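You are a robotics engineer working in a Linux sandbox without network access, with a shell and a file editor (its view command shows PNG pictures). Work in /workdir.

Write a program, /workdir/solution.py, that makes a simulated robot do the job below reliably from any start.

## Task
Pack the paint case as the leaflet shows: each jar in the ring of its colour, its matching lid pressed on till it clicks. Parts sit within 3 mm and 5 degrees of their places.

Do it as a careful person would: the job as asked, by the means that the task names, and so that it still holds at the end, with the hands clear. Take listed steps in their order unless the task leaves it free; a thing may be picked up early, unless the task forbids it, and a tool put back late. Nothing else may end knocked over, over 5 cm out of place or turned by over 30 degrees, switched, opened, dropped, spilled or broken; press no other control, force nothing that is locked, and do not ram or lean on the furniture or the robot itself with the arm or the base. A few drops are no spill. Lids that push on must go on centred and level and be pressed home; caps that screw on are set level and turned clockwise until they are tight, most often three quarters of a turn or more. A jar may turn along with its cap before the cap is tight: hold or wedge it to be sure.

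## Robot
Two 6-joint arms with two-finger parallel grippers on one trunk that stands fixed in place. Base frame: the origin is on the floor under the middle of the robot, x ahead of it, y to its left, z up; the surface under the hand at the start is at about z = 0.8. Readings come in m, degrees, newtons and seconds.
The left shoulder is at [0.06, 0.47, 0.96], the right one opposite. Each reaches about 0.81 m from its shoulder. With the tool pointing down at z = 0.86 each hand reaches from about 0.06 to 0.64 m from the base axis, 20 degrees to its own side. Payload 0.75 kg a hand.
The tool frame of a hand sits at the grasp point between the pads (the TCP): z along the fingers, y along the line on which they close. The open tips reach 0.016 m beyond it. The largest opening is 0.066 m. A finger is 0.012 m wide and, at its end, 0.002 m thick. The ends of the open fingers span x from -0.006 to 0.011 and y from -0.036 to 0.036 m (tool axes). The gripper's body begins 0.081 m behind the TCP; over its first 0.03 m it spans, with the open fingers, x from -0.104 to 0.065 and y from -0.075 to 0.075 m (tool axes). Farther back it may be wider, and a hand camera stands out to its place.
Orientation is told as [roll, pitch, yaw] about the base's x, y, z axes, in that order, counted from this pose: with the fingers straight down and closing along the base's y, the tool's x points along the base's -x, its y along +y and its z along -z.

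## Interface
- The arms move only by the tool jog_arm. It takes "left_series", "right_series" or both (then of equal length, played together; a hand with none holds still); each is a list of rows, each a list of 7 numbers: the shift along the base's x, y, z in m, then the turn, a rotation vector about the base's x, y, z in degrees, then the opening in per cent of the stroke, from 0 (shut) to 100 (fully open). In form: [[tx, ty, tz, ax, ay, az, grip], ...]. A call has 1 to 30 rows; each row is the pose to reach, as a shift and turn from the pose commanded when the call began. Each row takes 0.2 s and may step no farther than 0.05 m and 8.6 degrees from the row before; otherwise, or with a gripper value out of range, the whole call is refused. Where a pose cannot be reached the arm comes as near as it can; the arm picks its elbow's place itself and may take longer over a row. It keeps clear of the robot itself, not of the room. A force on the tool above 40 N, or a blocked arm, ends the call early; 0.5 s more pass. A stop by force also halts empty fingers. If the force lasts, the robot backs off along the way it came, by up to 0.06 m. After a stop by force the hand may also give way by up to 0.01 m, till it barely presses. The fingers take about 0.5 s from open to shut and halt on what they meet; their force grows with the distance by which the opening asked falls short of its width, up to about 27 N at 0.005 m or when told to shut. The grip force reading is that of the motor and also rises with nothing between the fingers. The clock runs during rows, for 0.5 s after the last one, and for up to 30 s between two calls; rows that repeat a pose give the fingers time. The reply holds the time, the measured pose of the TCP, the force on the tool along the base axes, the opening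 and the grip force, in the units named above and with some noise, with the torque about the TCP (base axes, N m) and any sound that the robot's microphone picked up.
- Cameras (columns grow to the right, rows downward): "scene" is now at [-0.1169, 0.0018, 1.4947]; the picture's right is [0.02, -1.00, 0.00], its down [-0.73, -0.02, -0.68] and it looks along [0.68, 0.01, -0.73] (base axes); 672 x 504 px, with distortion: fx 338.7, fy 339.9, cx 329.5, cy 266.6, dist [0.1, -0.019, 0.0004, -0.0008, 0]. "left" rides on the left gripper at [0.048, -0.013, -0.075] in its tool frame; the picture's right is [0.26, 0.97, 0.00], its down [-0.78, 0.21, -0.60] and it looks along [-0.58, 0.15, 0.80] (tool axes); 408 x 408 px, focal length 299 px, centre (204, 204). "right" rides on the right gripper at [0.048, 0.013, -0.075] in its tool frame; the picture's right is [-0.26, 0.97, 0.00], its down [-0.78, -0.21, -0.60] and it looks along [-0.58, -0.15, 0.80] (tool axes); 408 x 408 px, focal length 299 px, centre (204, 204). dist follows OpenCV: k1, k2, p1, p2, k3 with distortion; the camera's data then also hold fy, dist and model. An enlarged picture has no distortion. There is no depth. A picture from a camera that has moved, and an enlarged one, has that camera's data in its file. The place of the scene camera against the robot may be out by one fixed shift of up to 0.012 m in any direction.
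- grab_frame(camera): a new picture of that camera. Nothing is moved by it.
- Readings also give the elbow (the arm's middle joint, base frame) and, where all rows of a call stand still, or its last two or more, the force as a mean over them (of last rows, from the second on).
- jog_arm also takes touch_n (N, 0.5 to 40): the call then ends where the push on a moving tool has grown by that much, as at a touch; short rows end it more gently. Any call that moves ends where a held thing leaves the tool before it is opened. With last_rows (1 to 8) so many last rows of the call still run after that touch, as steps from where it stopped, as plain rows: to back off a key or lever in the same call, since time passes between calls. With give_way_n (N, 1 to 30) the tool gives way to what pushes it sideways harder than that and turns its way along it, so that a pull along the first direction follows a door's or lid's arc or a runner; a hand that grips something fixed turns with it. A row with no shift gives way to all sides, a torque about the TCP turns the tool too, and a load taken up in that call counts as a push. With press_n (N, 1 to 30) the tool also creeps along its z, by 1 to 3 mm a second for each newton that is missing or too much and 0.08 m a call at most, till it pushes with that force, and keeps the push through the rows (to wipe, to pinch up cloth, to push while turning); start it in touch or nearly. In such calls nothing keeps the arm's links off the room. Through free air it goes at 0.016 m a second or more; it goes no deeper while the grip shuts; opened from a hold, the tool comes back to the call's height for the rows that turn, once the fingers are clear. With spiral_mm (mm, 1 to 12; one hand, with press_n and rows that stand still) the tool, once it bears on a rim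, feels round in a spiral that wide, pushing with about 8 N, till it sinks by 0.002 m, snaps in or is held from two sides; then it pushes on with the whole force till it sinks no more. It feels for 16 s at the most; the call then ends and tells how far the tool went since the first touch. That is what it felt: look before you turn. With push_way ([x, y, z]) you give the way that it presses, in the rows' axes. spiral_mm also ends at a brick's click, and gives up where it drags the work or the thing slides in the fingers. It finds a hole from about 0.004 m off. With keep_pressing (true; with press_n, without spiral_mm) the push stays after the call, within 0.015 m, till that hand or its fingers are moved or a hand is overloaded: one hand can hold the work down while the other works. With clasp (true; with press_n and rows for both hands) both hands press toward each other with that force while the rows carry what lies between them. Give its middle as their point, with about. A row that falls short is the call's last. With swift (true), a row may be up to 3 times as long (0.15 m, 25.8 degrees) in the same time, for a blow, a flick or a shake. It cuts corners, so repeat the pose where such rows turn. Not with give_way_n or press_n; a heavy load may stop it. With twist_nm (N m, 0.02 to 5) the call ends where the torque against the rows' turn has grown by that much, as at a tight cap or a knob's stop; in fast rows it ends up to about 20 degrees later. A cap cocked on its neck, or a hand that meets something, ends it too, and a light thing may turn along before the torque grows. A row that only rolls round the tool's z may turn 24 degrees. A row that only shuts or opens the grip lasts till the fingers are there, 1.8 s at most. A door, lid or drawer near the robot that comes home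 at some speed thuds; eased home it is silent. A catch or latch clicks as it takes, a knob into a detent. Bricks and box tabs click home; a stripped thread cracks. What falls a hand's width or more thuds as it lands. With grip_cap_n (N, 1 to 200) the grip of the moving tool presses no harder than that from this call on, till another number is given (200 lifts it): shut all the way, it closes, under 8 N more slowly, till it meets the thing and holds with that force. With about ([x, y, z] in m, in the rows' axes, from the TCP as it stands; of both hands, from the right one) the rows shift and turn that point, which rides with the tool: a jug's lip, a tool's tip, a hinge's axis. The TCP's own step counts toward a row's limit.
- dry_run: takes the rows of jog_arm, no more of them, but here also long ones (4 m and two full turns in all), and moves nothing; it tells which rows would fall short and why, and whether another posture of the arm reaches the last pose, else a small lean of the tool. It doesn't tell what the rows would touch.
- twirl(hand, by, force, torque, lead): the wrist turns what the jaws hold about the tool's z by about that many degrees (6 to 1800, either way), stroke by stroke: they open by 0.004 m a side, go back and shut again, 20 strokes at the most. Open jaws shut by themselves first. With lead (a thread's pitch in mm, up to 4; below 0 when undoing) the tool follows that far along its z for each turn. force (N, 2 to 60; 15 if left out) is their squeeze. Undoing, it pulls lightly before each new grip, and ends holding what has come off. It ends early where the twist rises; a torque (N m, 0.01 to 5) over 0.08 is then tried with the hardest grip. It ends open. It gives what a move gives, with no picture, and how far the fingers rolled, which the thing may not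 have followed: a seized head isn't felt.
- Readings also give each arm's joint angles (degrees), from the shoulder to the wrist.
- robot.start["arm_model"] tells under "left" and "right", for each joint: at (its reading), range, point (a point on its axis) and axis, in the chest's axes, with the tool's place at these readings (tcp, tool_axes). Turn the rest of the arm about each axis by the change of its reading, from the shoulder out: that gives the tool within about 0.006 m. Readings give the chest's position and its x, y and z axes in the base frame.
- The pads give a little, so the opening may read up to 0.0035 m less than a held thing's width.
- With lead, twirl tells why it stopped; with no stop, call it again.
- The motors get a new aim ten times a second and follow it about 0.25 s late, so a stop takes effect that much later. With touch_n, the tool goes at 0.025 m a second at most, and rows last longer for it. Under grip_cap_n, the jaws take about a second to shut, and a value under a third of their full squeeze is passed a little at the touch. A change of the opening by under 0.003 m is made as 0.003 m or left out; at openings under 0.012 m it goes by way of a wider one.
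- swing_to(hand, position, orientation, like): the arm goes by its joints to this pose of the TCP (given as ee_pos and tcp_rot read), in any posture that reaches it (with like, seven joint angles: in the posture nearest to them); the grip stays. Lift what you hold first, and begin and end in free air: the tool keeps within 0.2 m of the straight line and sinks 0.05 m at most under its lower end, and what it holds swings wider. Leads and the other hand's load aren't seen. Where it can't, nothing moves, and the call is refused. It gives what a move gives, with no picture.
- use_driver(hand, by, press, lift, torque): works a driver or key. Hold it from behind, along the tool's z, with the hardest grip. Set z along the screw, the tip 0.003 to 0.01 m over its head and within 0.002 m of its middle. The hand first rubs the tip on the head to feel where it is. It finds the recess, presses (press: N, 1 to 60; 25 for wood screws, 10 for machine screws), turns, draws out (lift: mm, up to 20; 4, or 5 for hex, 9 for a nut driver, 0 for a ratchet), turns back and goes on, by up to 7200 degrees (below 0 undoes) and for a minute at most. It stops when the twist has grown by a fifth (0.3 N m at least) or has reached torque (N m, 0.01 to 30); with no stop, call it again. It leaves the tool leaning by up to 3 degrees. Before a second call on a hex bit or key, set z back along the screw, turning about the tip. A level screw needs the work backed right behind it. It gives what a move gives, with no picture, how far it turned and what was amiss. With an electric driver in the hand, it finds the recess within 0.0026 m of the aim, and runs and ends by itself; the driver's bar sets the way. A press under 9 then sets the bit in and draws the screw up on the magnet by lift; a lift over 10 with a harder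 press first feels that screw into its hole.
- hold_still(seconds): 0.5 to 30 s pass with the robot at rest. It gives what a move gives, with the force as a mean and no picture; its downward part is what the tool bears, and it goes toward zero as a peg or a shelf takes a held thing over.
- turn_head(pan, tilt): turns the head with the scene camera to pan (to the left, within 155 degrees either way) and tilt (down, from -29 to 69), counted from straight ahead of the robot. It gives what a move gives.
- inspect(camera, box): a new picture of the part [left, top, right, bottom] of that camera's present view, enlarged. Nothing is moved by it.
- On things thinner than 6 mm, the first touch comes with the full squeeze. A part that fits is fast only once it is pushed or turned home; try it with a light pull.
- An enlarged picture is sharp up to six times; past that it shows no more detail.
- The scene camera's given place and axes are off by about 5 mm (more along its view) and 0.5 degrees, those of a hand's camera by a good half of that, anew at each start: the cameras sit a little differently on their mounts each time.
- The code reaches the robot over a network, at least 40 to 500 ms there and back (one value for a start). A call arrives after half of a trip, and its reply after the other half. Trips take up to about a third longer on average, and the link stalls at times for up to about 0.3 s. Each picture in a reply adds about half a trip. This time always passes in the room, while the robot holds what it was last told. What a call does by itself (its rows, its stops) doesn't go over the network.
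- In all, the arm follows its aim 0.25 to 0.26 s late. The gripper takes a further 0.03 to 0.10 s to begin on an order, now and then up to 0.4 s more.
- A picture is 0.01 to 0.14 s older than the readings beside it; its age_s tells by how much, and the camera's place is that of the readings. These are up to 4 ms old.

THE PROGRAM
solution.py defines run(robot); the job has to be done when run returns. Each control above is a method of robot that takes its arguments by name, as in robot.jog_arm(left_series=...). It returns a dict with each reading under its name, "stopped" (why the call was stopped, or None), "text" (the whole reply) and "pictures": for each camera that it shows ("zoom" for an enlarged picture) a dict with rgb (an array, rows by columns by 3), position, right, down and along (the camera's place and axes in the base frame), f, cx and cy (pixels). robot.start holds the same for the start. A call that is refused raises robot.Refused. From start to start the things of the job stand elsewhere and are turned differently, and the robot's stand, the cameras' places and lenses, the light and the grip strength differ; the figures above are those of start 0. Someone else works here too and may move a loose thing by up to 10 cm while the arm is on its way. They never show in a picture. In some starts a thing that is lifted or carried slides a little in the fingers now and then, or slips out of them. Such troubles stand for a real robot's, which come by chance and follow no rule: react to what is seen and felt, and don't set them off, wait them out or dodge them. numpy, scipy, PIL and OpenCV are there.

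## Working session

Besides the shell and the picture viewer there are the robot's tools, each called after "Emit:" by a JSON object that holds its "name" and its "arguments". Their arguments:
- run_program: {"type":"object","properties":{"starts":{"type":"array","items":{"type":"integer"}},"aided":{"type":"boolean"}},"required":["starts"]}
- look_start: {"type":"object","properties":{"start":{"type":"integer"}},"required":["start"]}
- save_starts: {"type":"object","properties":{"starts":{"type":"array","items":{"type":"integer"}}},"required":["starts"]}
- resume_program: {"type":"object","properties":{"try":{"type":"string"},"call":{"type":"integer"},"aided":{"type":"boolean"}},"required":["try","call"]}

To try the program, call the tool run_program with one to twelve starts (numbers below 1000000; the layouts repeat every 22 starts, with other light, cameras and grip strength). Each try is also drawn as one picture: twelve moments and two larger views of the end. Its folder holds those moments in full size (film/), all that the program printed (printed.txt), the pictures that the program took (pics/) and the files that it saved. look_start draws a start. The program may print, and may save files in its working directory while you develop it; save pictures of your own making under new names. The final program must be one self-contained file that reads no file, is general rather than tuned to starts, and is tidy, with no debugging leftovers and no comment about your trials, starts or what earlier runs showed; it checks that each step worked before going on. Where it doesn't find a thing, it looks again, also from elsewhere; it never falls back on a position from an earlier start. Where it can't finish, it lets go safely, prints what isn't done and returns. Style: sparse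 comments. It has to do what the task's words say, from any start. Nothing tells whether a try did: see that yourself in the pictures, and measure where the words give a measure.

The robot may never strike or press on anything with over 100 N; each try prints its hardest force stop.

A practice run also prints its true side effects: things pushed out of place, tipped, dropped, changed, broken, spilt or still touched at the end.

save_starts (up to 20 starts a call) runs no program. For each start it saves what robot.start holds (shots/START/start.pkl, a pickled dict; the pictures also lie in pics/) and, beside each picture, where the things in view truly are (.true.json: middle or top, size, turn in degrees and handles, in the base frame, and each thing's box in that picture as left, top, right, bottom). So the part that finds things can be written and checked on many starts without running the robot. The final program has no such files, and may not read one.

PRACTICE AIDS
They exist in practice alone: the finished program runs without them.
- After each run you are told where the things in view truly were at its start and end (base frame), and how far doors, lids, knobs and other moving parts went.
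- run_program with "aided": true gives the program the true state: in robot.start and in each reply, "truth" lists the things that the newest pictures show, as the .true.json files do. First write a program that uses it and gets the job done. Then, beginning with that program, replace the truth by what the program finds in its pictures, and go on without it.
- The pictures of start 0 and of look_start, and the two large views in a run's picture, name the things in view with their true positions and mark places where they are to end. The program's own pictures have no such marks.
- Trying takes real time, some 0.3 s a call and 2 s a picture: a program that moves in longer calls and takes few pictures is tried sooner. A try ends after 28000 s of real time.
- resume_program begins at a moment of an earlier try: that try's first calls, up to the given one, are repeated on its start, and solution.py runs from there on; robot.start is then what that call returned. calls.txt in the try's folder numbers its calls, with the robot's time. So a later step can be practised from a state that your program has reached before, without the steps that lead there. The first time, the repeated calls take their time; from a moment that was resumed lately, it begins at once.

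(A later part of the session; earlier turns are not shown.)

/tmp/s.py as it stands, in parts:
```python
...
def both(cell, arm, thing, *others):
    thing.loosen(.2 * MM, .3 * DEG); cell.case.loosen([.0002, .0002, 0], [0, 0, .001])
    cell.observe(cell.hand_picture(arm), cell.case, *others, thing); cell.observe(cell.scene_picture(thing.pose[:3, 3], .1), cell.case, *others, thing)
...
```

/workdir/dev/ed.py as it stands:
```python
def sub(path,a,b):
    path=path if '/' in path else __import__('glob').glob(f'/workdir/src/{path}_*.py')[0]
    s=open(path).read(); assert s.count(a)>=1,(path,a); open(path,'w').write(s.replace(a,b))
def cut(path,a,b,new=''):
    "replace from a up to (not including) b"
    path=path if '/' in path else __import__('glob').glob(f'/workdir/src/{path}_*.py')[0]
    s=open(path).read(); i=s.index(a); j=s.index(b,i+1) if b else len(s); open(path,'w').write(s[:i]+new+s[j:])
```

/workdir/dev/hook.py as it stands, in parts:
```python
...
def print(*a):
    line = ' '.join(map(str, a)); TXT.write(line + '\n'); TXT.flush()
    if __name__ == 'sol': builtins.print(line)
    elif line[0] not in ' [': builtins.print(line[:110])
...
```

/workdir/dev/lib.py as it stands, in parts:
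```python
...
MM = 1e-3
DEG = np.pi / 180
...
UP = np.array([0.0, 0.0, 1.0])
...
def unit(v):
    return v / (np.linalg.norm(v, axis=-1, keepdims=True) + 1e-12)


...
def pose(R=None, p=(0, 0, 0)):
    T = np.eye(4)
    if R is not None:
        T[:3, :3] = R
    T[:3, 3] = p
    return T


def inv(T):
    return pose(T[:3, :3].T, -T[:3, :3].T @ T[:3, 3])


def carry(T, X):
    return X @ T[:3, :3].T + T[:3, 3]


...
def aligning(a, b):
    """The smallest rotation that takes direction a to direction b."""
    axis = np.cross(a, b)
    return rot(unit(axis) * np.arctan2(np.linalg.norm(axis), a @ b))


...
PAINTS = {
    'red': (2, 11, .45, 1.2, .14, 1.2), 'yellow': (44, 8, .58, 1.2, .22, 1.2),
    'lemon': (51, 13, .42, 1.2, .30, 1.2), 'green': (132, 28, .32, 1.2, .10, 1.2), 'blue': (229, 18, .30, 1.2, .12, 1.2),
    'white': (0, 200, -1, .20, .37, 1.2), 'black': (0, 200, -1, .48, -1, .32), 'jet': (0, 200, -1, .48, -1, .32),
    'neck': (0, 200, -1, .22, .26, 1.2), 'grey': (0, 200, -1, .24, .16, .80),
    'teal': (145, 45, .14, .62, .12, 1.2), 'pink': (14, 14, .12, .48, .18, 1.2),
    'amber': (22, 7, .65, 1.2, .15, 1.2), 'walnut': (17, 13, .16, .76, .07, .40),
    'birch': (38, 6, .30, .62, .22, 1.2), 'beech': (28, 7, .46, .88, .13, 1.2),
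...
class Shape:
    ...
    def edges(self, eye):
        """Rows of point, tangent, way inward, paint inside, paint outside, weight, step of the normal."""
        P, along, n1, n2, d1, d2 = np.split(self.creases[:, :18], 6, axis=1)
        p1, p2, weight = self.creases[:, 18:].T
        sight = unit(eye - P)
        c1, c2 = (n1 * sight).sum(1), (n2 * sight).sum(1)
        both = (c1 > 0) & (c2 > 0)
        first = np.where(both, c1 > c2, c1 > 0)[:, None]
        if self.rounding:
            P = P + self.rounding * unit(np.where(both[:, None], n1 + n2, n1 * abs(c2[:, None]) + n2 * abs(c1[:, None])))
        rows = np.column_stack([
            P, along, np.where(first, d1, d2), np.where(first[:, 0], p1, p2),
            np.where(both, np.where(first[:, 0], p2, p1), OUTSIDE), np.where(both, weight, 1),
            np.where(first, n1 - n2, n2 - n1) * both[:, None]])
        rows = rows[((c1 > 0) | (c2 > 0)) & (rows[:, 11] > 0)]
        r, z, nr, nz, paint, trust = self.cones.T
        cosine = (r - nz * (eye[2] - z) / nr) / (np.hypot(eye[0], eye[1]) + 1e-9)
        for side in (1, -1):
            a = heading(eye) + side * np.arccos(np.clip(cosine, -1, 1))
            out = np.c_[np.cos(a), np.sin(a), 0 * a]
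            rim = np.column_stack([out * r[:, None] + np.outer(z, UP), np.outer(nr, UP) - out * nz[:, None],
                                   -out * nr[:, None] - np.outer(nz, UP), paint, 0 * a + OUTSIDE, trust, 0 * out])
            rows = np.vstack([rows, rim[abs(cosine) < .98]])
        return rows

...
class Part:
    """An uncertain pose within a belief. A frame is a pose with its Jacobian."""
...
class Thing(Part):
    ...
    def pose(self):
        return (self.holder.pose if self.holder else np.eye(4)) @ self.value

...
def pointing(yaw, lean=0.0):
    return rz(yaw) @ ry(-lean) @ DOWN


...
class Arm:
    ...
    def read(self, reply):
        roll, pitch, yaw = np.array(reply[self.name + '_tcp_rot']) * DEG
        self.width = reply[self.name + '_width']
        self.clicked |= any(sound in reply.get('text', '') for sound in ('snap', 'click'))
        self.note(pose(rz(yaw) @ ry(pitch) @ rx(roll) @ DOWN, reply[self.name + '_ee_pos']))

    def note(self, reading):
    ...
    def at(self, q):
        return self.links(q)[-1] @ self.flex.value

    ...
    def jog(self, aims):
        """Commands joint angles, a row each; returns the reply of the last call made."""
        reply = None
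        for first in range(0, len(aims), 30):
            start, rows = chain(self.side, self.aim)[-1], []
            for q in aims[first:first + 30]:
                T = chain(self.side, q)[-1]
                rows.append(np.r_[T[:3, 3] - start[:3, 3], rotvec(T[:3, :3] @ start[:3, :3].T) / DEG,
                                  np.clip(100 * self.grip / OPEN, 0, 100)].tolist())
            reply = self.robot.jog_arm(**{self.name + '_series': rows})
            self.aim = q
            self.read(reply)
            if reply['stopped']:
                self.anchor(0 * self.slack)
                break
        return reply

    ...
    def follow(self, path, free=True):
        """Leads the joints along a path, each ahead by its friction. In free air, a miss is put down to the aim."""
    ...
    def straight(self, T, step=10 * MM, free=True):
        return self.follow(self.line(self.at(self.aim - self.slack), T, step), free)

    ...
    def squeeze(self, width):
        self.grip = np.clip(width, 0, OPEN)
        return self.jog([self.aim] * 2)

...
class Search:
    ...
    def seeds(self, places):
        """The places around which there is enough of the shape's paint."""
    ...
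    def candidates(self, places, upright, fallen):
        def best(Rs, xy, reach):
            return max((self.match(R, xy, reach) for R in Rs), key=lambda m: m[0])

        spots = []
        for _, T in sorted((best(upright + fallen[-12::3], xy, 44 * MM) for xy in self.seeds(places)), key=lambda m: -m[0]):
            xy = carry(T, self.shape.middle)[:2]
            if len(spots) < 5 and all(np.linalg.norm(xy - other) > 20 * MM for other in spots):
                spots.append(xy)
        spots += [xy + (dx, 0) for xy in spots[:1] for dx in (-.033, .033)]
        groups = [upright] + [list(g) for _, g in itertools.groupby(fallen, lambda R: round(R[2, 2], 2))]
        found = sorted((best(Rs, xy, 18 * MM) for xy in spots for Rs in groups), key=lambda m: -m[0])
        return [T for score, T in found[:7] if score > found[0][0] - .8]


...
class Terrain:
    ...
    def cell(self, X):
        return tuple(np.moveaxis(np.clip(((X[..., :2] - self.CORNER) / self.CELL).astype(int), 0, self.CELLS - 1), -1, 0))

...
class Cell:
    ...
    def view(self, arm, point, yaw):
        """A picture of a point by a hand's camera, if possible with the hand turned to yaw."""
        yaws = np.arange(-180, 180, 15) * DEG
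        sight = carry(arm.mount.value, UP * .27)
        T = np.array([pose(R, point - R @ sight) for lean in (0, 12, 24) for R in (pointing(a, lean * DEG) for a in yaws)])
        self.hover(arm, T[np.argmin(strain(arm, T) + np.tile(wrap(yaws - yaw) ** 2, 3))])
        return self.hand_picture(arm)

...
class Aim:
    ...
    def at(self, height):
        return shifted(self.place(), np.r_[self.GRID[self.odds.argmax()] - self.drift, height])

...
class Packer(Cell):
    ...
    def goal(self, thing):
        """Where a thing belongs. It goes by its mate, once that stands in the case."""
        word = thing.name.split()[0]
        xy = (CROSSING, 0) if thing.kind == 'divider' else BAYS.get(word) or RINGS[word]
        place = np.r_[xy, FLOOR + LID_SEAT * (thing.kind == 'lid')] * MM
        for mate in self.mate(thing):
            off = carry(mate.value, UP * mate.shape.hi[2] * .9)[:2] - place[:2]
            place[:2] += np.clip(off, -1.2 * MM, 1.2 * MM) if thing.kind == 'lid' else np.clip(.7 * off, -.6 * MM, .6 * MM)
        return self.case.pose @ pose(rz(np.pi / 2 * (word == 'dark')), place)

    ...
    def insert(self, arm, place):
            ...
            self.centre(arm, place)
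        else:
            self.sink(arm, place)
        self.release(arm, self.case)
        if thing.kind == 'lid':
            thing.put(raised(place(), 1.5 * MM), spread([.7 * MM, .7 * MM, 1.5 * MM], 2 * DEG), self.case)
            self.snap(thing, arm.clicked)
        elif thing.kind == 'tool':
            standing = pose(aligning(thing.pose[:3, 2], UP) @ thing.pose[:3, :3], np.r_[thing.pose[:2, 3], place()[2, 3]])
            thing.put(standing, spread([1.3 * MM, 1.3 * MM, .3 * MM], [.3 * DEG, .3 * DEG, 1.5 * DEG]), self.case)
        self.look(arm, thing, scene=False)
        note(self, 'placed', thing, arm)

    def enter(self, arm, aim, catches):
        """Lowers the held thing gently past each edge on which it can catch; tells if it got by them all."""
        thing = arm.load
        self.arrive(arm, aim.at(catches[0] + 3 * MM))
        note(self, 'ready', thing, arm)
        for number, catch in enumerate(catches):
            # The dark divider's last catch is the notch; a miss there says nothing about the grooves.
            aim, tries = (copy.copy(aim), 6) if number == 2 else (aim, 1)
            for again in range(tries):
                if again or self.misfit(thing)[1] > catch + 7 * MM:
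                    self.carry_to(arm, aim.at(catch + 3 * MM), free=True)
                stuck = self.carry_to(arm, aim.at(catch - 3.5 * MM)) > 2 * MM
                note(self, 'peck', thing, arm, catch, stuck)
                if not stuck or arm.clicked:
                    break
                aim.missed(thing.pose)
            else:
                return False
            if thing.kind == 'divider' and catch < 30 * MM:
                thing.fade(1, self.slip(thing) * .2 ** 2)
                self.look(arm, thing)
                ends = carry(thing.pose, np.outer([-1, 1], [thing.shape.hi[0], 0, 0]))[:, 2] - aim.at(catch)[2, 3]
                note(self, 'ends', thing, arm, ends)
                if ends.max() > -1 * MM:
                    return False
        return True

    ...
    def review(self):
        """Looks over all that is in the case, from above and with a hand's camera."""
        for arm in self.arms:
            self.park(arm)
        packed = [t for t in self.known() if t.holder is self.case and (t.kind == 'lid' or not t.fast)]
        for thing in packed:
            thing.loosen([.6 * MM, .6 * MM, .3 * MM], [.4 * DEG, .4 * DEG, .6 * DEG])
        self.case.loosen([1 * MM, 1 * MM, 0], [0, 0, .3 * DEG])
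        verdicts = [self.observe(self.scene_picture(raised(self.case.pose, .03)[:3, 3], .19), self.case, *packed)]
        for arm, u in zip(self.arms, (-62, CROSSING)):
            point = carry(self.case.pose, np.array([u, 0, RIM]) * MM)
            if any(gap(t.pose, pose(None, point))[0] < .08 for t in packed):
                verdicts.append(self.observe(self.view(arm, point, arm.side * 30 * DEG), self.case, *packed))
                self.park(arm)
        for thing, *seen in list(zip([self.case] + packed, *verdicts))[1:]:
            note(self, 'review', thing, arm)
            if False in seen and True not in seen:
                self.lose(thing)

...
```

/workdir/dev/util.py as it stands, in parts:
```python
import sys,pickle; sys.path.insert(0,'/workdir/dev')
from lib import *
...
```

```bash
cd /workdir && sed -n '1,42p;63,170p' src/c_models.py; awk 'length>120{print FILENAME": "FNR": "length}' src/*.py; python3 -m pyflakes --version; python3 -m flake8 --version; python3 -m pylint --version
```

```text
# The case's frame: x along it toward the compartments, y away from its label; in mm.
RIM, FLOOR, INSERT, GROOVE = 35, 9, 24.5, 3.6
RINGS = {'white': (-120, 32), 'yellow': (-62, 32), 'red': (-4, 32),
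         'green': (-120, -32), 'blue': (-62, -32), 'black': (-4, -32)}
BAYS = {'muller': (62, 35), 'bottle': (124, 35), 'cup': (62, -35), 'soap': (124, -35)}
CROSSING = 93


def case_shape():
    s = Shape(2.5 * MM)
    X, Y, Z = np.eye(3)
    for colour, at in RINGS.items():
        s.lathe([(27, INSERT, 'grey', 1, 0), (25, INSERT, colour, 1, 1), (19.2, INSERT, 'any', 0, 0),
                 (18.6, INSERT)], at, solid=False)
    s.block((-160, -75, 0), (160, 75, FLOOR)).block((-152, -67, 0), (26, 67, INSERT))
    s.block((-160, -75, 0), (-152, 75, RIM)).block((26, -67, 0), (30, 67, RIM)).block((156, -75, 0), (160, 75, RIM))
    for v in (-1, 1):
        s.block((-160, min(71 * v, 75 * v), 0), (160, max(71 * v, 75 * v), RIM))
        s.line((-160, 75 * v, RIM), (160, 75 * v, RIM), Z, Y * v, 'beech')
        s.line((160 * v, -75, RIM), (160 * v, 75, RIM), Z, X * v, 'beech')
        s.line((-152, 67 * v, INSERT), (26, 67 * v, INSERT), Z, -Y * v, 'grey', 'beech', .5, convex=False)
        s.line((-150, 67 * v, RIM), (24, 67 * v, RIM), Z, -Y * v, 'beech')
        s.line((-63 + 89 * v, -65, RIM), (-63 + 89 * v, 65, RIM), Z, -X * v, 'beech')
        for w in (-1, 1):
            s.line((160 * w, 75 * v, 2), (160 * w, 75 * v, RIM), X * w, Y * v, 'beech', weight=.3)
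            u0, u1, far = CROSSING + GROOVE * w, CROSSING + 59 * w, 160 if w > 0 else -160
            s.block((min(u0, far), min(67 * v, 71 * v), 0), (max(u0, far), max(67 * v, 71 * v), RIM))
            s.line((u0, 67 * v, RIM), (u1, 67 * v, RIM), Z, -Y * v, 'beech')
            s.line((u0, 67 * v, FLOOR), (u1, 67 * v, FLOOR), Z, -Y * v, 'beech', weight=.5, convex=False)
            s.line((u0, 67 * v, RIM), (u0, 71 * v, RIM), Z, -X * w, 'beech')
            s.line((u0, 67 * v, FLOOR + 2), (u0, 67 * v, RIM), -Y * v, -X * w, 'beech', weight=.5)
            v0, v1, u2 = GROOVE * v, 67 * v, CROSSING + 63 * w
            s.block((min(u1, u2), min(v0, v1), 0), (max(u1, u2), max(v0, v1), RIM))
            s.line((u1, v0, RIM), (u1, v1, RIM), Z, -X * w, 'beech')
            s.line((u1, v0, FLOOR), (u1, v1, FLOOR), Z, -X * w, 'beech', weight=.5, convex=False)
            s.line((u1, v0, RIM), (u2, v0, RIM), Z, -Y * v, 'beech')
            s.line((u1, v0, FLOOR + 2), (u1, v0, RIM), -X * w, -Y * v, 'beech', weight=.5)
    return s.done()


def jar_shape(c):
    return Shape().lathe([(0, 0, c, 1, 0), (17, 0, c, .3, 0), (17.9, 1, c, .4, 0), (17.9, 36, c, 1, 0),
                          (16.1, 37.9, 'neck', 1, 1), (16.1, 45.5, 'neck', 1, 0), (15.6, 46, 'neck', 1, 0),
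                          (13.7, 46, c, 1, .3 if c == 'white' else 1), (0, 46)]).done()


def lid_shape(c):
    top = {'yellow': 'lemon', 'black': 'jet'}.get(c, c)
    return Shape().lathe([(0, 0, c, 1, 0), (18.85, 0, c, .4, .5), (18.85, 11.6, c, 1, .1), (18, 12.6, top, 1, .65),
                          (0, 12.6)]).done()


def muller_shape():
    return Shape().lathe([(r, z, 'teal', 1, 0) for r, z in (
        (0, 0), (22.7, 0), (22.7, 10.2), (11.1, 25.7), (11, 49.5), (14.35, 56.5), (14.35, 64.8), (8.5, 72),
        (0, 72))]).done()


def bottle_shape():
    body = [(0, 0, .5), (20, 0, .3), (21.4, 2, .4), (21.2, 50, 1), (19.9, 54, 1), (15.6, 60, 1), (9, 66, 1)]
    return Shape().lathe([(r, z, 'amber', trust, 0) for r, z, trust in body] + [
        (9, 70, 'black', 1, 0), (10.8, 70, 'black', 1, 1), (10.8, 85.2, 'black', 1, 0), (9.8, 86.2, 'black', 1, 0),
        (0, 86.2)]).done()


def cup_shape():
    return Shape().lathe([(0, 0, 'china', 1, 0), (20.5, 0, 'china', .6, 0), (21.5, 1.5, 'china', .7, 0),
                          (23, 55, 'white', 1, 1), (20, 55, 'any', 1, 1), (19.9, 50)]).done()


def soap_shape():
    return Shape(rounding=2.8 * MM).block((-21, -21, 0), (21, 21, 58), 'pink', edges=True).done()


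def mill_shape():
    return Shape(4 * MM).lathe([(0, 0, 'pine', 1, 0), (64, 0, 'pine', 1, 0), (64, 12, 'pine', 1, 0),
                                (40, 12.1, 'any', 0, 0), (40, 36, 'any', 0, 0), (57.5, 45, 'white', 1, 0),
                                (33, 45.1, 'any', 0, 0), (32, 80, 'any', 0, 0), (28, 80.1, 'any', 0, 0),
                                (28, 112, 'amber', .5, 0), (16, 112.1, 'any', 0, 0), (16, 170, 'any', 0, 0),
                                (0, 170)]).done()


def rack_shape():
    s = Shape(5 * MM)
    for k in range(6):
        s.block((-119, -97 + 34.5 * k, 90), (119, -75.5 + 34.5 * k, 100), 'birch', edges=True)
    for u in (-112, 98):
        s.block((u, -97, 0), (u + 14, 97, 90), 'birch', edges=True)
    return s.done()


# A finger in the tool's frame, y counted from its pad: rows of z, least and most x, least and most y.
FINGER = np.array([(16, -1.2, 8.6, 0, 1.7), (-35, -19.5, 19.5, 4, 23.5)])
KNUCKLE = np.array([(-37, -18, 20, 5, 24), (-45, -20, 26, 6, 28), (-56, -21, 27, 6, 29), (-80, -21, 20, 6, 29)])
HAND = [((-32, -75, -104), (34, 75, -79)), ((34, -26, -98), (66, 26, -70)), ((-112, -24, -140), (-55, 24, -86)),
        ((-55, -26, -215), (34, 26, -104))]
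PINCH, FINGERTIP = np.array([3.7, 0, 11]) * MM, np.array([3.7, 0, 16]) * MM


def corners(rows, side, width):
    return np.array([(x, side * (width / MM / 2 + y), z) for z, *rest in rows for x in rest[:2] for y in rest[2:]])


def finger_shape(width):
    s = Shape()
    for side in (-1, 1):
        s.hull(corners(FINGER, side, width)).hull(corners(KNUCKLE, side, width))
        b, d, a, c, B, D, A, C = corners([FINGER[0], (-35, -19.1, 19.2, 4.8, 22.8)], side, width)
        inward, near, far = np.array([0, -side, 0]), unit(np.cross(A - a, C - a)), unit(np.cross(B - b, D - b))
        near, far, out = near * np.sign(near[0]), -far * np.sign(far[0]), unit(np.cross(C - c, D - c))
        s.line(c, C, near, out * np.sign(out[1]) * side, 'black').line(b, B, far, inward, 'black')
        s.line(a, b, UP, inward, 'black').line(a, c, UP, near, 'black')
    return s.done()


def solid(boxes):
    s = Shape(6 * MM)
    for lo, hi in boxes:
        s.block(lo, hi, 'black', edges=True)
    return s.done()


HAND_SHAPE = solid(HAND)
LINK_SHAPE = solid([((-35, -35, -20), (35, 35, 320))])


def hand_points(width):
    """Points on the outside of the gripper, the fingertips' first."""
    rows = [FINGER[0] + (FINGER[1] - FINGER[0]) * s for s in (0, .1, .22, .36, .52, .74, 1)] + list(KNUCKLE[1:3])
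    rings = [corners([row], side, width) for row in rows for side in (-1, 1)]
    rings += [(ring + ring[[1, 3, 0, 2]]) / 2 for ring in rings[4:]]
    faces = [np.array(list(itertools.product(*(np.linspace(a, b, int((b - a) / 18) + 2) for a, b in zip(lo, hi)))))
             for lo, hi in HAND]
    faces = [f[(f[:, 2] == hi[2]) | ((f[:, 0] == lo[0]) | (f[:, 0] == hi[0])) & (abs(f[:, 1]) == hi[1])]
             for f, (lo, hi) in zip(faces, HAND)]
    return np.vstack(rings + faces) * MM
src/b_shapes.py: 8: 121
src/b_shapes.py: 133: 121
src/g_find.py: 85: 124
src/h_plan.py: 23: 122
src/i_cell.py: 290: 123
src/j_job.py: 56: 123
src/j_job.py: 329: 122
src/j_job.py: 369: 122
python3.13: No module named pyflakes
python3.13: No module named flake8
python3.13: No module named pylint
```

```bash
cd /workdir && python3 - <<'E'
import sys; sys.path.insert(0,'/workdir/dev')
from ed import *
cut('b',"    'red': (2, 11","    'teal':","""    'red': (2, 11, .45, 1.2, .14, 1.2), 'yellow': (44, 8, .58, 1.2, .22, 1.2),
    'lemon': (51, 13, .42, 1.2, .30, 1.2), 'green': (132, 28, .32, 1.2, .10, 1.2),
    'blue': (229, 18, .30, 1.2, .12, 1.2), 'white': (0, 200, -1, .20, .37, 1.2),
    'black': (0, 200, -1, .48, -1, .32), 'jet': (0, 200, -1, .48, -1, .32),
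    'neck': (0, 200, -1, .22, .26, 1.2), 'grey': (0, 200, -1, .24, .16, .80),
""")
sub('b',"            P = P + self.rounding * unit(np.where(both[:, None], n1 + n2, n1 * abs(c2[:, None]) + n2 * abs(c1[:, None])))",
"            grazing = n1 * abs(c2[:, None]) + n2 * abs(c1[:, None])\n            P = P + self.rounding * unit(np.where(both[:, None], n1 + n2, grazing))")
sub('g',"        spots = []\n        for _, T in sorted((best(upright + fallen[-12::3], xy, 44 * MM) for xy in self.seeds(places)), key=lambda m: -m[0]):",
"        spots, rough = [], [best(upright + fallen[-12::3], xy, 44 * MM) for xy in self.seeds(places)]\n        for _, T in sorted(rough, key=lambda m: -m[0]):")
sub('h',"        return tuple(np.moveaxis(np.clip(((X[..., :2] - self.CORNER) / self.CELL).astype(int), 0, self.CELLS - 1), -1, 0))",
"        ij = ((X[..., :2] - self.CORNER) / self.CELL).astype(int)\n        return tuple(np.moveaxis(np.clip(ij, 0, self.CELLS - 1), -1, 0))")
sub('i',"        T = np.array([pose(R, point - R @ sight) for lean in (0, 12, 24) for R in (pointing(a, lean * DEG) for a in yaws)])",
"        turns = [pointing(a, lean * DEG) for lean in (0, 12, 24) for a in yaws]\n        T = np.array([pose(R, point - R @ sight) for R in turns])")
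sub('j',"            place[:2] += np.clip(off, -1.2 * MM, 1.2 * MM) if thing.kind == 'lid' else np.clip(.7 * off, -.6 * MM, .6 * MM)",
"            share, most = (1, 1.2 * MM) if thing.kind == 'lid' else (.7, .6 * MM)\n            place[:2] += np.clip(share * off, -most, most)")
sub('j',"            standing = pose(aligning(thing.pose[:3, 2], UP) @ thing.pose[:3, :3], np.r_[thing.pose[:2, 3], place()[2, 3]])",
"            B = thing.pose\n            standing = pose(aligning(B[:3, 2], UP) @ B[:3, :3], np.r_[B[:2, 3], place()[2, 3]])")
sub('j',"                ends = carry(thing.pose, np.outer([-1, 1], [thing.shape.hi[0], 0, 0]))[:, 2] - aim.at(catch)[2, 3]\n                note(self, 'ends', thing, arm, ends)\n                if ends.max() > -1 * MM:",
"                ends = carry(thing.pose, np.outer([-1, 1], [thing.shape.hi[0], 0, 0]))[:, 2]\n                note(self, 'ends', thing, arm, ends - aim.at(catch)[2, 3])\n                if ends.max() > aim.at(catch)[2, 3] - 1 * MM:")
sub('j',"note(self, 'review', thing, arm)","note(self, 'review', thing, self.arms[0])")
E
cat > build.sh <<'E'
#!/bin/bash
# ./build.sh            -> dev/lib.py only;  ./build.sh final -> clean solution.py;  ./build.sh a.py b.py -> solution.py with dev hooks
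cd /workdir; cat src/[a-z]_*.py > dev/lib.py
if [ "$1" = final ]; then grep -v -E "^\s+(trace|trace_search|note)\(self, " dev/lib.py > solution.py; elif [ -n "$1" ]; then (cd dev; cat lib.py hook.py "$@") > solution.py; fi
E
cat > dev/unused.py <<'E'
import ast,sys,re,collections
src=open('/workdir/solution.py').read(); t=ast.parse(src)
words=collections.Counter(re.findall(r'[A-Za-z_]\w*',src))
for n in ast.walk(t):
    if isinstance(n,(ast.FunctionDef,ast.ClassDef)) and words[n.name]<2: print('unused def',n.name)
    if isinstance(n,ast.Attribute) and isinstance(n.ctx,ast.Store) and words[n.attr]<2: print('unused attr',n.attr)
    if isinstance(n,ast.FunctionDef):
        st={x.id for x in ast.walk(n) if isinstance(x,ast.Name) and isinstance(x.ctx,ast.Store)}|{a.arg for a in n.args.args}
        ld={x.id for x in ast.walk(n) if isinstance(x,ast.Name) and isinstance(x.ctx,ast.Load)}
        for v in st-ld-{'_','self'}: print('unused local',n.name,v)
glob={x.id for n in t.body if isinstance(n,ast.Assign) for x in ast.walk(n) if isinstance(x,ast.Name) and isinstance(x.ctx,ast.Store)}
for v in glob:
    if words[v]<2: print('unused const',v)
loads={n.attr for n in ast.walk(t) if isinstance(n,ast.Attribute) and isinstance(n.ctx,ast.Load)}
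print('stored never loaded',{n.attr for n in ast.walk(t) if isinstance(n,ast.Attribute) and isinstance(n.ctx,ast.Store)}-loads)
import builtins
defined={n.name for n in ast.walk(t) if isinstance(n,(ast.FunctionDef,ast.ClassDef))}|{x.id for x in ast.walk(t) if isinstance(x,ast.Name) and isinstance(x.ctx,ast.Store)}|{a.arg for a in ast.walk(t) if isinstance(a,ast.arg)}|set(dir(builtins))|{'np','cv2','copy','functools','itertools','ConvexHull','trouble'}
print('undefined',{x.id for x in ast.walk(t) if isinstance(x,ast.Name)}-defined)
print('long',[i+1 for i,l in enumerate(src.split('\n')) if len(l)>120], 'lines',src.count('\n'))
E
./build.sh final && python3 dev/unused.py; grep -n "given_mount\|\.solve(.*)\[1\]\|return reply" solution.py; cat dev/opt.py
```

```text
unused local finger_shape d
unused def run
stored never loaded set()
undefined set()
long [1862] lines 2048
851:        self.given_mount = inv(chain(self.side, self.q)[-1]) @ camera_pose(robot.start['pictures'][name])
852:        self.mount = Part(belief, self.given_mount, spread(np.array([2, 2, 4]) * MM, .3 * DEG))
912:        return reply
932:        return reply
VERB[0]=1; SAVE[0]=0
```

```bash
cd /workdir && python3 - <<'E'
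import sys; sys.path.insert(0,'/workdir/dev')
from ed import *
sub('f',"        self.given_mount = inv(","        mount = inv(")
sub('f',"Part(belief, self.given_mount,","Part(belief, mount,")
sub('f',"self.aim)\n        return reply\n\n    def straight(self, T, step=10 * MM, free=True):\n        return self.follow(","self.aim)\n\n    def straight(self, T, step=10 * MM, free=True):\n        self.follow(")
sub('f',"        return self.jog([self.aim] * 2)","        self.jog([self.aim] * 2)")
sub('c',"b, d, a, c, B, D, A, C = corners","b, _, a, c, B, D, A, C = corners")
E
grep -n "given_mount" -r dev/*.py | grep -v lib.py | cut -c1-120; awk 'length>120{print FILENAME": "$0}' src/*.py; grep -n "= arm.squeeze\|= arm.straight\|= arm.follow\|= self.follow\|= self.straight" src/*
```

```text
dev/t23.py:8:print('eye',eye[:3,3],'lid',carry(lid.pose,lid.shape.middle),'jar',carry(jar.pose,jar.shape.middle),'case',
src/j_job.py:             if height < doubt and lag > 1.2 * MM and (height < 1.5 * MM or before - height < .8 * MM) or height < -5 * MM:
```

```bash
cd /workdir && python3 - <<'E'
import sys; sys.path.insert(0,'/workdir/dev')
from ed import *
sub('j',"            if height < doubt and lag > 1.2 * MM and (height < 1.5 * MM or before - height < .8 * MM) or height < -5 * MM:",
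"            borne = lag > 1.2 * MM and (height < 1.5 * MM or before - height < .8 * MM)\n            if height < doubt and borne or height < -5 * MM:")
E
./build.sh final && python3 dev/unused.py && ./build.sh opt.py && python3 -c "import ast;ast.parse(open('/workdir/solution.py').read())" && rm -rf /tmp/src_026 && cp -r src /tmp/src_026; df -h /workdir | tail -1; du -sh runs
```

```text
unused def run
stored never loaded set()
undefined set()
long [] lines 2048
/dev/vda        252G   12G   70G  14% /
9.0G	runs
```

Emit:
{"name": "run_program", "arguments": {"starts": [20,308,309,315,316,317,313,310,311,312], "aided": true}}

```text
start 20: the program ran to its end; ended at 1022 s after 559 calls; force stops 0; side effects: none; picture: runs/026_start20/film.png
truly, at the start (base frame, m): beech paint case middle [0.35, -0.101, 0.817], turned -89.0 degrees; white pigment jar middle [0.374, 0.295, 0.831], turned -86.0 degrees; yellow pigment jar middle [0.45, 0.229, 0.831], turned -86.0 degrees; red pigment jar middle [0.461, 0.382, 0.831], turned -174.0 degrees; green pigment jar middle [0.472, 0.128, 0.831], turned 91.0 degrees; blue pigment jar middle [0.384, 0.381, 0.831], turned 18.0 degrees; black pigment jar middle [0.471, 0.289, 0.831], turned 133.0 degrees; pale divider middle [0.419, -0.393, 0.828], turned -91.0 degrees; dark divider middle [0.469, -0.395, 0.828], turned -91.0 degrees; teal stone muller middle [0.287, -0.443, 0.844], turned -106.0 degrees; brown binder bottle middle [0.308, -0.311, 0.851], turned 40.0 degrees; white mixing cup middle [0.286, -0.533, 0.836], turned 3.0 degrees; pink brush soap middle [0.371, -0.443, 0.837], turned -172.0 degrees; white jar lid middle [0.299, 0.362, 0.814], turned -86.0 degrees; yellow jar lid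 middle [0.302, 0.195, 0.814], turned -76.0 degrees; red jar lid middle [0.386, 0.152, 0.814], turned -86.0 degrees
truly, at the end (base frame, m): beech paint case middle [0.35, -0.101, 0.817], turned -89.0 degrees; white pigment jar middle [0.379, 0.021, 0.832], turned -114.0 degrees; yellow pigment jar middle [0.381, -0.038, 0.832], turned -115.0 degrees; red pigment jar middle [0.382, -0.095, 0.832], turned 99.0 degrees; green pigment jar middle [0.316, 0.019, 0.832], turned 51.0 degrees; blue pigment jar middle [0.316, -0.039, 0.832], turned -32.0 degrees; black pigment jar middle [0.318, -0.097, 0.832], turned 44.0 degrees; pale divider middle [0.352, -0.194, 0.829], turned -89.0 degrees; dark divider middle [0.352, -0.193, 0.829], turned -179.0 degrees; teal stone muller middle [0.385, -0.161, 0.845], turned -75.0 degrees; brown binder bottle middle [0.388, -0.224, 0.852], turned 51.0 degrees; white mixing cup middle [0.316, -0.164, 0.837], turned 64.0 degrees; pink brush soap middle [0.318, -0.225, 0.838], turned -89.0 degrees; white jar lid middle [0.379, 0.021, 0.852], turned -34.0 degrees; yellow jar lid middle [0.381, -0.038, 0.852], turned -6.0 degrees; red jar lid middle [0.382, -0.095, 0.852], turned -141.0 degrees
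The case is packed.
END calls 559 t=2971 clock=1022

start 308: the program ran to its end; ended at 1266 s after 681 calls; force stops 0; side effects: none; picture: runs/026_start308/film.png
truly, at the start (base frame, m): beech paint case middle [0.47, -0.001, 0.817], turned -96.0 degrees; white pigment jar middle [0.47, 0.384, 0.831], turned -90.0 degrees; yellow pigment jar middle [0.57, 0.323, 0.831], turned -31.0 degrees; red pigment jar middle [0.54, 0.456, 0.831], turned -90.0 degrees; green pigment jar middle [0.603, 0.256, 0.826], turned 166.0 degrees; blue pigment jar middle [0.481, 0.487, 0.831], turned 134.0 degrees; black pigment jar middle [0.526, 0.388, 0.831], turned 139.0 degrees; pale divider middle [0.5, -0.275, 0.828], turned -90.0 degrees; dark divider middle [0.55, -0.275, 0.828], turned -90.0 degrees; teal stone muller middle [0.522, -0.451, 0.841], turned 79.0 degrees; brown binder bottle middle [0.37, -0.243, 0.851], turned -89.0 degrees; white mixing cup middle [0.454, -0.394, 0.836], turned 92.0 degrees; pink brush soap middle [0.459, -0.274, 0.837], turned 171.0 degrees; white jar lid middle [0.395, 0.502, 0.812], turned 68.0 degrees; yellow jar lid middle [0.392, 0.363, 0.814], turned 127.0 degrees; red jar lid middle [0.47, 0.24, 0.814], turned -90.0 degrees
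truly, at the end (base frame, m): beech paint case middle [0.47, -0.001, 0.817], turned -96.0 degrees; white pigment jar middle [0.513, 0.116, 0.832], turned -134.0 degrees; yellow pigment jar middle [0.507, 0.058, 0.832], turned -57.0 degrees; red pigment jar middle [0.501, 0.0, 0.832], turned -110.0 degrees; green pigment jar middle [0.451, 0.122, 0.832], turned 63.0 degrees; blue pigment jar middle [0.444, 0.065, 0.832], turned 89.0 degrees; black pigment jar middle [0.438, 0.007, 0.832], turned 85.0 degrees; pale divider middle [0.46, -0.093, 0.829], turned 84.0 degrees; dark divider middle [0.459, -0.093, 0.829], turned 174.0 degrees; teal stone muller middle [0.497, -0.066, 0.845], turned -175.0 degrees; brown binder bottle middle [0.491, -0.128, 0.852], turned -85.0 degrees; white mixing cup middle [0.428, -0.059, 0.837], turned 137.0 degrees; pink brush soap middle [0.422, -0.12, 0.838], turned -96.0 degrees; white jar lid middle [0.513, 0.116, 0.852], turned -57.0 degrees; yellow jar lid middle [0.507, 0.058, 0.852], turned 52.0 degrees; red jar lid middle [0.501, 0.0, 0.852], turned -134.0 degrees
the pale divider is not where it was
the left arm was stopped: stopped in row 10 (left hand): the held thing left the tool; the commanded pose is n
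The case is packed.
END calls 681 t=3214 clock=1266

start 309: the program ran to its end; ended at 1028 s after 562 calls; force stops 0; side effects: none; picture: runs/026_start309/film.png
truly, at the start (base frame, m): beech paint case middle [0.421, 0.057, 0.817], turned -94.0 degrees; white pigment jar middle [0.411, 0.435, 0.831], turned -87.0 degrees; yellow pigment jar middle [0.503, 0.333, 0.831], turned -81.0 degrees; red pigment jar middle [0.506, 0.522, 0.831], turned -4.0 degrees; green pigment jar middle [0.54, 0.268, 0.827], turned 81.0 degrees; blue pigment jar middle [0.407, 0.507, 0.831], turned -87.0 degrees; black pigment jar middle [0.475, 0.418, 0.831], turned 8.0 degrees; pale divider middle [0.45, -0.225, 0.828], turned -90.0 degrees; dark divider middle [0.5, -0.225, 0.828], turned -90.0 degrees; teal stone muller middle [0.509, -0.402, 0.84], turned -107.0 degrees; brown binder bottle middle [0.328, -0.218, 0.851], turned -86.0 degrees; white mixing cup middle [0.351, -0.356, 0.836], turned 56.0 degrees; pink brush soap middle [0.385, -0.243, 0.837], turned 1.0 degrees; white jar lid middle [0.316, 0.504, 0.814], turned 3.0 degrees; yellow jar lid middle [0.345, 0.359, 0.814], turned -87.0 degrees; red jar lid middle [0.418, 0.291, 0.814], turned -87.0 degrees
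truly, at the end (base frame, m): beech paint case middle [0.421, 0.057, 0.817], turned -94.0 degrees; white pigment jar middle [0.461, 0.175, 0.832], turned -130.0 degrees; yellow pigment jar middle [0.457, 0.117, 0.832], turned -105.0 degrees; red pigment jar middle [0.452, 0.059, 0.832], turned -58.0 degrees; green pigment jar middle [0.398, 0.179, 0.832], turned 13.0 degrees; blue pigment jar middle [0.394, 0.122, 0.832], turned -141.0 degrees; black pigment jar middle [0.389, 0.063, 0.832], turned -46.0 degrees; pale divider middle [0.414, -0.036, 0.829], turned -94.0 degrees; dark divider middle [0.414, -0.036, 0.829], turned 176.0 degrees; teal stone muller middle [0.449, -0.009, 0.845], turned 40.0 degrees; brown binder bottle middle [0.447, -0.069, 0.852], turned -91.0 degrees; white mixing cup middle [0.381, -0.003, 0.837], turned 82.0 degrees; pink brush soap middle [0.377, -0.064, 0.838], turned 86.0 degrees; white jar lid middle [0.461, 0.175, 0.852], turned -41.0 degrees; yellow jar lid middle [0.457, 0.117, 0.852], turned -111.0 degrees; red jar lid middle [0.452, 0.059, 0.852], turned -81.0 degrees
the pale divider is not where it was
The case is packed.
END calls 562 t=2977 clock=1028

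start 315: the simulator could not run this start; take another

start 316: the program ran to its end; ended at 904 s after 551 calls; force stops 0; side effects: none; picture: runs/026_start316/film.png
truly, at the start (base frame, m): beech paint case middle [0.38, 0.01, 0.817], turned -90.0 degrees; white pigment jar middle [0.357, 0.364, 0.831], turned 26.0 degrees; yellow pigment jar middle [0.44, 0.312, 0.831], turned -90.0 degrees; red pigment jar middle [0.427, 0.456, 0.831], turned -89.0 degrees; green pigment jar middle [0.445, 0.206, 0.831], turned -70.0 degrees; blue pigment jar middle [0.37, 0.456, 0.831], turned -90.0 degrees; black pigment jar middle [0.427, 0.399, 0.831], turned -92.0 degrees; pale divider middle [0.388, -0.262, 0.828], turned -86.0 degrees; dark divider middle [0.438, -0.259, 0.828], turned -86.0 degrees; teal stone muller middle [0.458, -0.401, 0.844], turned 155.0 degrees; brown binder bottle middle [0.321, -0.235, 0.851], turned 92.0 degrees; white mixing cup middle [0.276, -0.381, 0.836], turned 82.0 degrees; pink brush soap middle [0.311, -0.303, 0.837], turned -86.0 degrees; white jar lid middle [0.306, 0.482, 0.814], turned -165.0 degrees; yellow jar lid middle [0.3, 0.312, 0.814], turned -90.0 degrees; red jar lid middle [0.376, 0.222, 0.814], turned -167.0 degrees
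truly, at the end (base frame, m): beech paint case middle [0.38, 0.01, 0.817], turned -90.0 degrees; white pigment jar middle [0.412, 0.13, 0.832], turned -4.0 degrees; yellow pigment jar middle [0.412, 0.072, 0.832], turned -120.0 degrees; red pigment jar middle [0.411, 0.015, 0.832], turned -100.0 degrees; green pigment jar middle [0.347, 0.13, 0.832], turned -89.0 degrees; blue pigment jar middle [0.348, 0.072, 0.832], turned -140.0 degrees; black pigment jar middle [0.348, 0.015, 0.832], turned -132.0 degrees; pale divider middle [0.379, -0.083, 0.829], turned -90.0 degrees; dark divider middle [0.379, -0.083, 0.829], turned 180.0 degrees; teal stone muller middle [0.413, -0.052, 0.845], turned -165.0 degrees; brown binder bottle middle [0.415, -0.115, 0.852], turned 102.0 degrees; white mixing cup middle [0.345, -0.053, 0.837], turned 112.0 degrees; pink brush soap middle [0.345, -0.114, 0.838], turned 0.0 degrees; white jar lid middle [0.412, 0.13, 0.852], turned 144.0 degrees; yellow jar lid middle [0.412, 0.072, 0.852], turned -88.0 degrees; red jar lid middle [0.411, 0.015, 0.852], turned 164.0 degrees
The case is packed.
END calls 551 t=2879 clock=904

start 317: the program ran to its end; ended at 1162 s after 622 calls; force stops 0; side effects: none; picture: runs/026_start317/film.png
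truly, at the start (base frame, m): beech paint case middle [0.36, -0.041, 0.817], turned -90.0 degrees; white pigment jar middle [0.383, 0.319, 0.831], turned -89.0 degrees; yellow pigment jar middle [0.472, 0.234, 0.831], turned -125.0 degrees; red pigment jar middle [0.451, 0.392, 0.831], turned -89.0 degrees; green pigment jar middle [0.457, 0.176, 0.831], turned -89.0 degrees; blue pigment jar middle [0.381, 0.391, 0.831], turned -89.0 degrees; black pigment jar middle [0.47, 0.313, 0.831], turned 171.0 degrees; pale divider middle [0.423, -0.311, 0.828], turned -90.0 degrees; dark divider middle [0.473, -0.311, 0.828], turned -90.0 degrees; teal stone muller middle [0.444, -0.436, 0.844], turned -90.0 degrees; brown binder bottle middle [0.294, -0.407, 0.851], turned 11.0 degrees; white mixing cup middle [0.377, -0.437, 0.836], turned -149.0 degrees; pink brush soap middle [0.367, -0.353, 0.837], turned 15.0 degrees; white jar lid middle [0.31, 0.415, 0.814], turned 94.0 degrees; yellow jar lid middle [0.315, 0.245, 0.814], turned -89.0 degrees; red jar lid middle [0.356, 0.181, 0.814], turned -94.0 degrees
truly, at the end (base frame, m): beech paint case middle [0.36, -0.041, 0.817], turned -90.0 degrees; white pigment jar middle [0.391, 0.08, 0.832], turned -118.0 degrees; yellow pigment jar middle [0.391, 0.022, 0.832], turned 164.0 degrees; red pigment jar middle [0.392, -0.036, 0.832], turned -119.0 degrees; green pigment jar middle [0.327, 0.079, 0.832], turned -98.0 degrees; blue pigment jar middle [0.328, 0.021, 0.832], turned -139.0 degrees; black pigment jar middle [0.328, -0.036, 0.832], turned 132.0 degrees; pale divider middle [0.36, -0.134, 0.829], turned -90.0 degrees; dark divider middle [0.36, -0.134, 0.829], turned -179.0 degrees; teal stone muller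 middle [0.396, -0.103, 0.845], turned -45.0 degrees; brown binder bottle middle [0.396, -0.165, 0.852], turned 42.0 degrees; white mixing cup middle [0.326, -0.103, 0.837], turned -88.0 degrees; pink brush soap middle [0.326, -0.164, 0.838], turned 90.0 degrees; white jar lid middle [0.391, 0.08, 0.852], turned 35.0 degrees; yellow jar lid middle [0.391, 0.022, 0.852], turned -35.0 degrees; red jar lid middle [0.392, -0.036, 0.852], turned -161.0 degrees
The case is packed.
END calls 622 t=3085 clock=1162

start 313: the program ran to its end; ended at 1110 s after 695 calls; force stops 0; side effects: none; picture: runs/026_start313/film.png
truly, at the start (base frame, m): beech paint case middle [0.45, 0.058, 0.817], turned -96.0 degrees; white pigment jar middle [0.42, 0.434, 0.831], turned -90.0 degrees; yellow pigment jar middle [0.49, 0.362, 0.831], turned -90.0 degrees; red pigment jar middle [0.539, 0.546, 0.827], turned 118.0 degrees; green pigment jar middle [0.49, 0.29, 0.831], turned -90.0 degrees; blue pigment jar middle [0.441, 0.493, 0.831], turned 20.0 degrees; black pigment jar middle [0.521, 0.426, 0.831], turned 171.0 degrees; pale divider middle [0.436, -0.231, 0.828], turned -90.0 degrees; dark divider middle [0.486, -0.231, 0.828], turned -90.0 degrees; teal stone muller middle [0.502, -0.385, 0.844], turned 135.0 degrees; brown binder bottle middle [0.341, -0.165, 0.851], turned 175.0 degrees; white mixing cup middle [0.355, -0.386, 0.836], turned 107.0 degrees; pink brush soap middle [0.394, -0.238, 0.837], turned -179.0 degrees; white jar lid middle [0.321, 0.543, 0.811], turned 171.0 degrees; yellow jar lid middle [0.331, 0.369, 0.814], turned -156.0 degrees; red jar lid middle [0.42, 0.29, 0.814], turned -90.0 degrees
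truly, at the end (base frame, m): beech paint case middle [0.449, 0.057, 0.817], turned -96.0 degrees; white pigment jar middle [0.493, 0.173, 0.832], turned -147.0 degrees; yellow pigment jar middle [0.486, 0.115, 0.832], turned -146.0 degrees; red pigment jar middle [0.481, 0.058, 0.832], turned 64.0 degrees; green pigment jar middle [0.429, 0.18, 0.832], turned -126.0 degrees; blue pigment jar middle [0.423, 0.122, 0.832], turned -46.0 degrees; black pigment jar middle [0.417, 0.064, 0.832], turned 105.0 degrees; pale divider middle [0.439, -0.036, 0.829], turned 84.0 degrees; dark divider middle [0.438, -0.036, 0.829], turned 174.0 degrees; teal stone muller middle [0.476, -0.011, 0.845], turned -170.0 degrees; brown binder bottle middle [0.47, -0.071, 0.852], turned 170.0 degrees; white mixing cup middle [0.406, -0.002, 0.837], turned 111.0 degrees; pink brush soap middle [0.401, -0.063, 0.838], turned -96.0 degrees; white jar lid middle [0.493, 0.173, 0.852], turned 104.0 degrees; yellow jar lid middle [0.486, 0.115, 0.852], turned -91.0 degrees; red jar lid middle [0.481, 0.058, 0.852], turned -177.0 degrees
the green jar was not found
The case is packed.
END calls 695 t=3067 clock=1110

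start 310: the program ran to its end; ended at 1219 s after 673 calls; force stops 0; side effects: none; picture: runs/026_start310/film.png
truly, at the start (base frame, m): beech paint case middle [0.356, -0.051, 0.817], turned -101.0 degrees; white pigment jar middle [0.37, 0.334, 0.831], turned -90.0 degrees; yellow pigment jar middle [0.469, 0.249, 0.831], turned 169.0 degrees; red pigment jar middle [0.46, 0.401, 0.831], turned 55.0 degrees; green pigment jar middle [0.471, 0.189, 0.831], turned -150.0 degrees; blue pigment jar middle [0.37, 0.406, 0.831], turned -90.0 degrees; black pigment jar middle [0.44, 0.334, 0.831], turned -90.0 degrees; pale divider middle [0.422, -0.348, 0.828], turned -91.0 degrees; dark divider middle [0.472, -0.349, 0.828], turned -91.0 degrees; teal stone muller middle [0.372, -0.454, 0.844], turned -49.0 degrees; brown binder bottle middle [0.368, -0.264, 0.851], turned -91.0 degrees; white mixing cup middle [0.237, -0.311, 0.822], turned -101.0 degrees; pink brush soap middle [0.294, -0.466, 0.837], turned 36.0 degrees; white jar lid middle [0.296, 0.446, 0.814], turned 162.0 degrees; yellow jar lid middle [0.3, 0.262, 0.814], turned -90.0 degrees; red jar lid middle [0.37, 0.19, 0.814], turned -90.0 degrees
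truly, at the end (base frame, m): beech paint case middle [0.356, -0.051, 0.817], turned -101.0 degrees; white pigment jar middle [0.41, 0.061, 0.832], turned -135.0 degrees; yellow pigment jar middle [0.398, 0.005, 0.832], turned 147.0 degrees; red pigment jar middle [0.388, -0.052, 0.832], turned 36.0 degrees; green pigment jar middle [0.346, 0.074, 0.832], turned 178.0 degrees; blue pigment jar middle [0.336, 0.016, 0.832], turned -140.0 degrees; black pigment jar middle [0.325, -0.04, 0.832], turned 8.0 degrees; pale divider middle [0.338, -0.143, 0.829], turned -101.0 degrees; dark divider middle [0.338, -0.142, 0.829], turned 169.0 degrees; teal stone muller middle [0.378, -0.118, 0.845], turned 1.0 degrees; brown binder bottle middle [0.368, -0.179, 0.852], turned -82.0 degrees; white mixing cup middle [0.31, -0.105, 0.837], turned -39.0 degrees; pink brush soap middle [0.299, -0.166, 0.838], turned 78.0 degrees; white jar lid middle [0.41, 0.061, 0.852], turned 20.0 degrees; yellow jar lid middle [0.398, 0.005, 0.852], turned -21.0 degrees; red jar lid middle [0.388, -0.052, 0.852], turned -19.0 degrees
the left arm was stopped: stopped in row 6 (left hand): the held thing left the tool; the commanded pose is no
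The case is packed.
END calls 673 t=3136 clock=1219

start 311: the program ran to its end; ended at 1256 s after 691 calls; force stops 0; side effects: none; picture: runs/026_start311/film.png
truly, at the start (base frame, m): beech paint case middle [0.478, 0.053, 0.817], turned -88.0 degrees; white pigment jar middle [0.478, 0.424, 0.831], turned -141.0 degrees; yellow pigment jar middle [0.613, 0.362, 0.818], turned 93.0 degrees; red pigment jar middle [0.547, 0.54, 0.831], turned -70.0 degrees; green pigment jar middle [0.54, 0.29, 0.831], turned -90.0 degrees; blue pigment jar middle [0.473, 0.525, 0.831], turned -102.0 degrees; black pigment jar middle [0.613, 0.45, 0.818], turned -87.0 degrees; pale divider middle [0.494, -0.233, 0.828], turned -85.0 degrees; dark divider middle [0.544, -0.229, 0.828], turned -85.0 degrees; teal stone muller middle [0.525, -0.356, 0.844], turned -85.0 degrees; brown binder bottle middle [0.431, -0.158, 0.851], turned -37.0 degrees; white mixing cup middle [0.356, -0.365, 0.832], turned -43.0 degrees; pink brush soap middle [0.35, -0.271, 0.834], turned -83.0 degrees; white jar lid middle [0.384, 0.501, 0.814], turned 24.0 degrees; yellow jar lid middle [0.373, 0.373, 0.814], turned -93.0 degrees; red jar lid middle [0.441, 0.303, 0.814], turned -110.0 degrees
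truly, at the end (base frame, m): beech paint case middle [0.478, 0.053, 0.817], turned -88.0 degrees; white pigment jar middle [0.505, 0.175, 0.832], turned 171.0 degrees; yellow pigment jar middle [0.507, 0.117, 0.832], turned 126.0 degrees; red pigment jar middle [0.51, 0.059, 0.832], turned -126.0 degrees; green pigment jar middle [0.441, 0.173, 0.832], turned -117.0 degrees; blue pigment jar middle [0.444, 0.115, 0.832], turned -151.0 degrees; black pigment jar middle [0.446, 0.056, 0.832], turned -17.0 degrees; pale divider middle [0.481, -0.04, 0.829], turned -88.0 degrees; dark divider middle [0.481, -0.04, 0.829], turned -178.0 degrees; teal stone muller middle [0.514, -0.006, 0.845], turned -22.0 degrees; brown binder bottle middle [0.516, -0.071, 0.852], turned -24.0 degrees; white mixing cup middle [0.444, -0.01, 0.837], turned -144.0 degrees; pink brush soap middle [0.448, -0.072, 0.838], turned -178.0 degrees; white jar lid middle [0.505, 0.175, 0.852], turned -24.0 degrees; yellow jar lid middle [0.507, 0.117, 0.852], turned -119.0 degrees; red jar lid middle [0.51, 0.059, 0.852], turned -155.0 degrees
The case is packed.
END calls 691 t=3202 clock=1256

start 312: the program did not end by itself; ended at 477 s after 272 calls; force stops 0; side effects: pc jar2 is still touched; picture: runs/026_start312/film.png
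truly, at the start (base frame, m): beech paint case middle [0.516, -0.08, 0.817], turned -90.0 degrees; white pigment jar middle [0.535, 0.335, 0.831], turned -92.0 degrees; yellow pigment jar middle [0.603, 0.261, 0.831], turned -92.0 degrees; red pigment jar middle [0.607, 0.405, 0.831], turned -92.0 degrees; green pigment jar middle [0.629, 0.19, 0.831], turned 133.0 degrees; blue pigment jar middle [0.537, 0.407, 0.831], turned -92.0 degrees; black pigment jar middle [0.633, 0.325, 0.831], turned -22.0 degrees; pale divider middle [0.569, -0.356, 0.828], turned -90.0 degrees; dark divider middle [0.619, -0.356, 0.828], turned -90.0 degrees; teal stone muller middle [0.45, -0.405, 0.844], turned 137.0 degrees; brown binder bottle middle [0.489, -0.307, 0.851], turned -90.0 degrees; white mixing cup middle [0.4, -0.52, 0.828], turned -103.0 degrees; pink brush soap middle [0.525, -0.39, 0.837], turned -148.0 degrees; white jar lid middle [0.43, 0.406, 0.813], turned 166.0 degrees; yellow jar lid middle [0.463, 0.265, 0.814], turned -92.0 degrees; red jar lid middle [0.531, 0.191, 0.814], turned -92.0 degrees
truly, at the end (base frame, m): beech paint case middle [0.516, -0.08, 0.817], turned -90.0 degrees; white pigment jar middle [0.535, 0.335, 0.831], turned -92.0 degrees; yellow pigment jar middle [0.548, -0.018, 0.832], turned -161.0 degrees; red pigment jar middle [0.546, -0.076, 0.868], turned -162.0 degrees; green pigment jar middle [0.629, 0.19, 0.831], turned 133.0 degrees; blue pigment jar middle [0.537, 0.407, 0.831], turned -92.0 degrees; black pigment jar middle [0.633, 0.325, 0.831], turned -22.0 degrees; pale divider middle [0.516, -0.173, 0.829], turned 90.0 degrees; dark divider middle [0.516, -0.173, 0.829], turned -180.0 degrees; teal stone muller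 middle [0.552, -0.143, 0.845], turned 166.0 degrees; brown binder bottle middle [0.551, -0.205, 0.852], turned -70.0 degrees; white mixing cup middle [0.481, -0.142, 0.837], turned -63.0 degrees; pink brush soap middle [0.481, -0.205, 0.838], turned -90.0 degrees; white jar lid middle [0.43, 0.406, 0.813], turned 166.0 degrees; yellow jar lid middle [0.463, 0.265, 0.814], turned -92.0 degrees; red jar lid middle [0.531, 0.191, 0.814], turned -92.0 degrees
```

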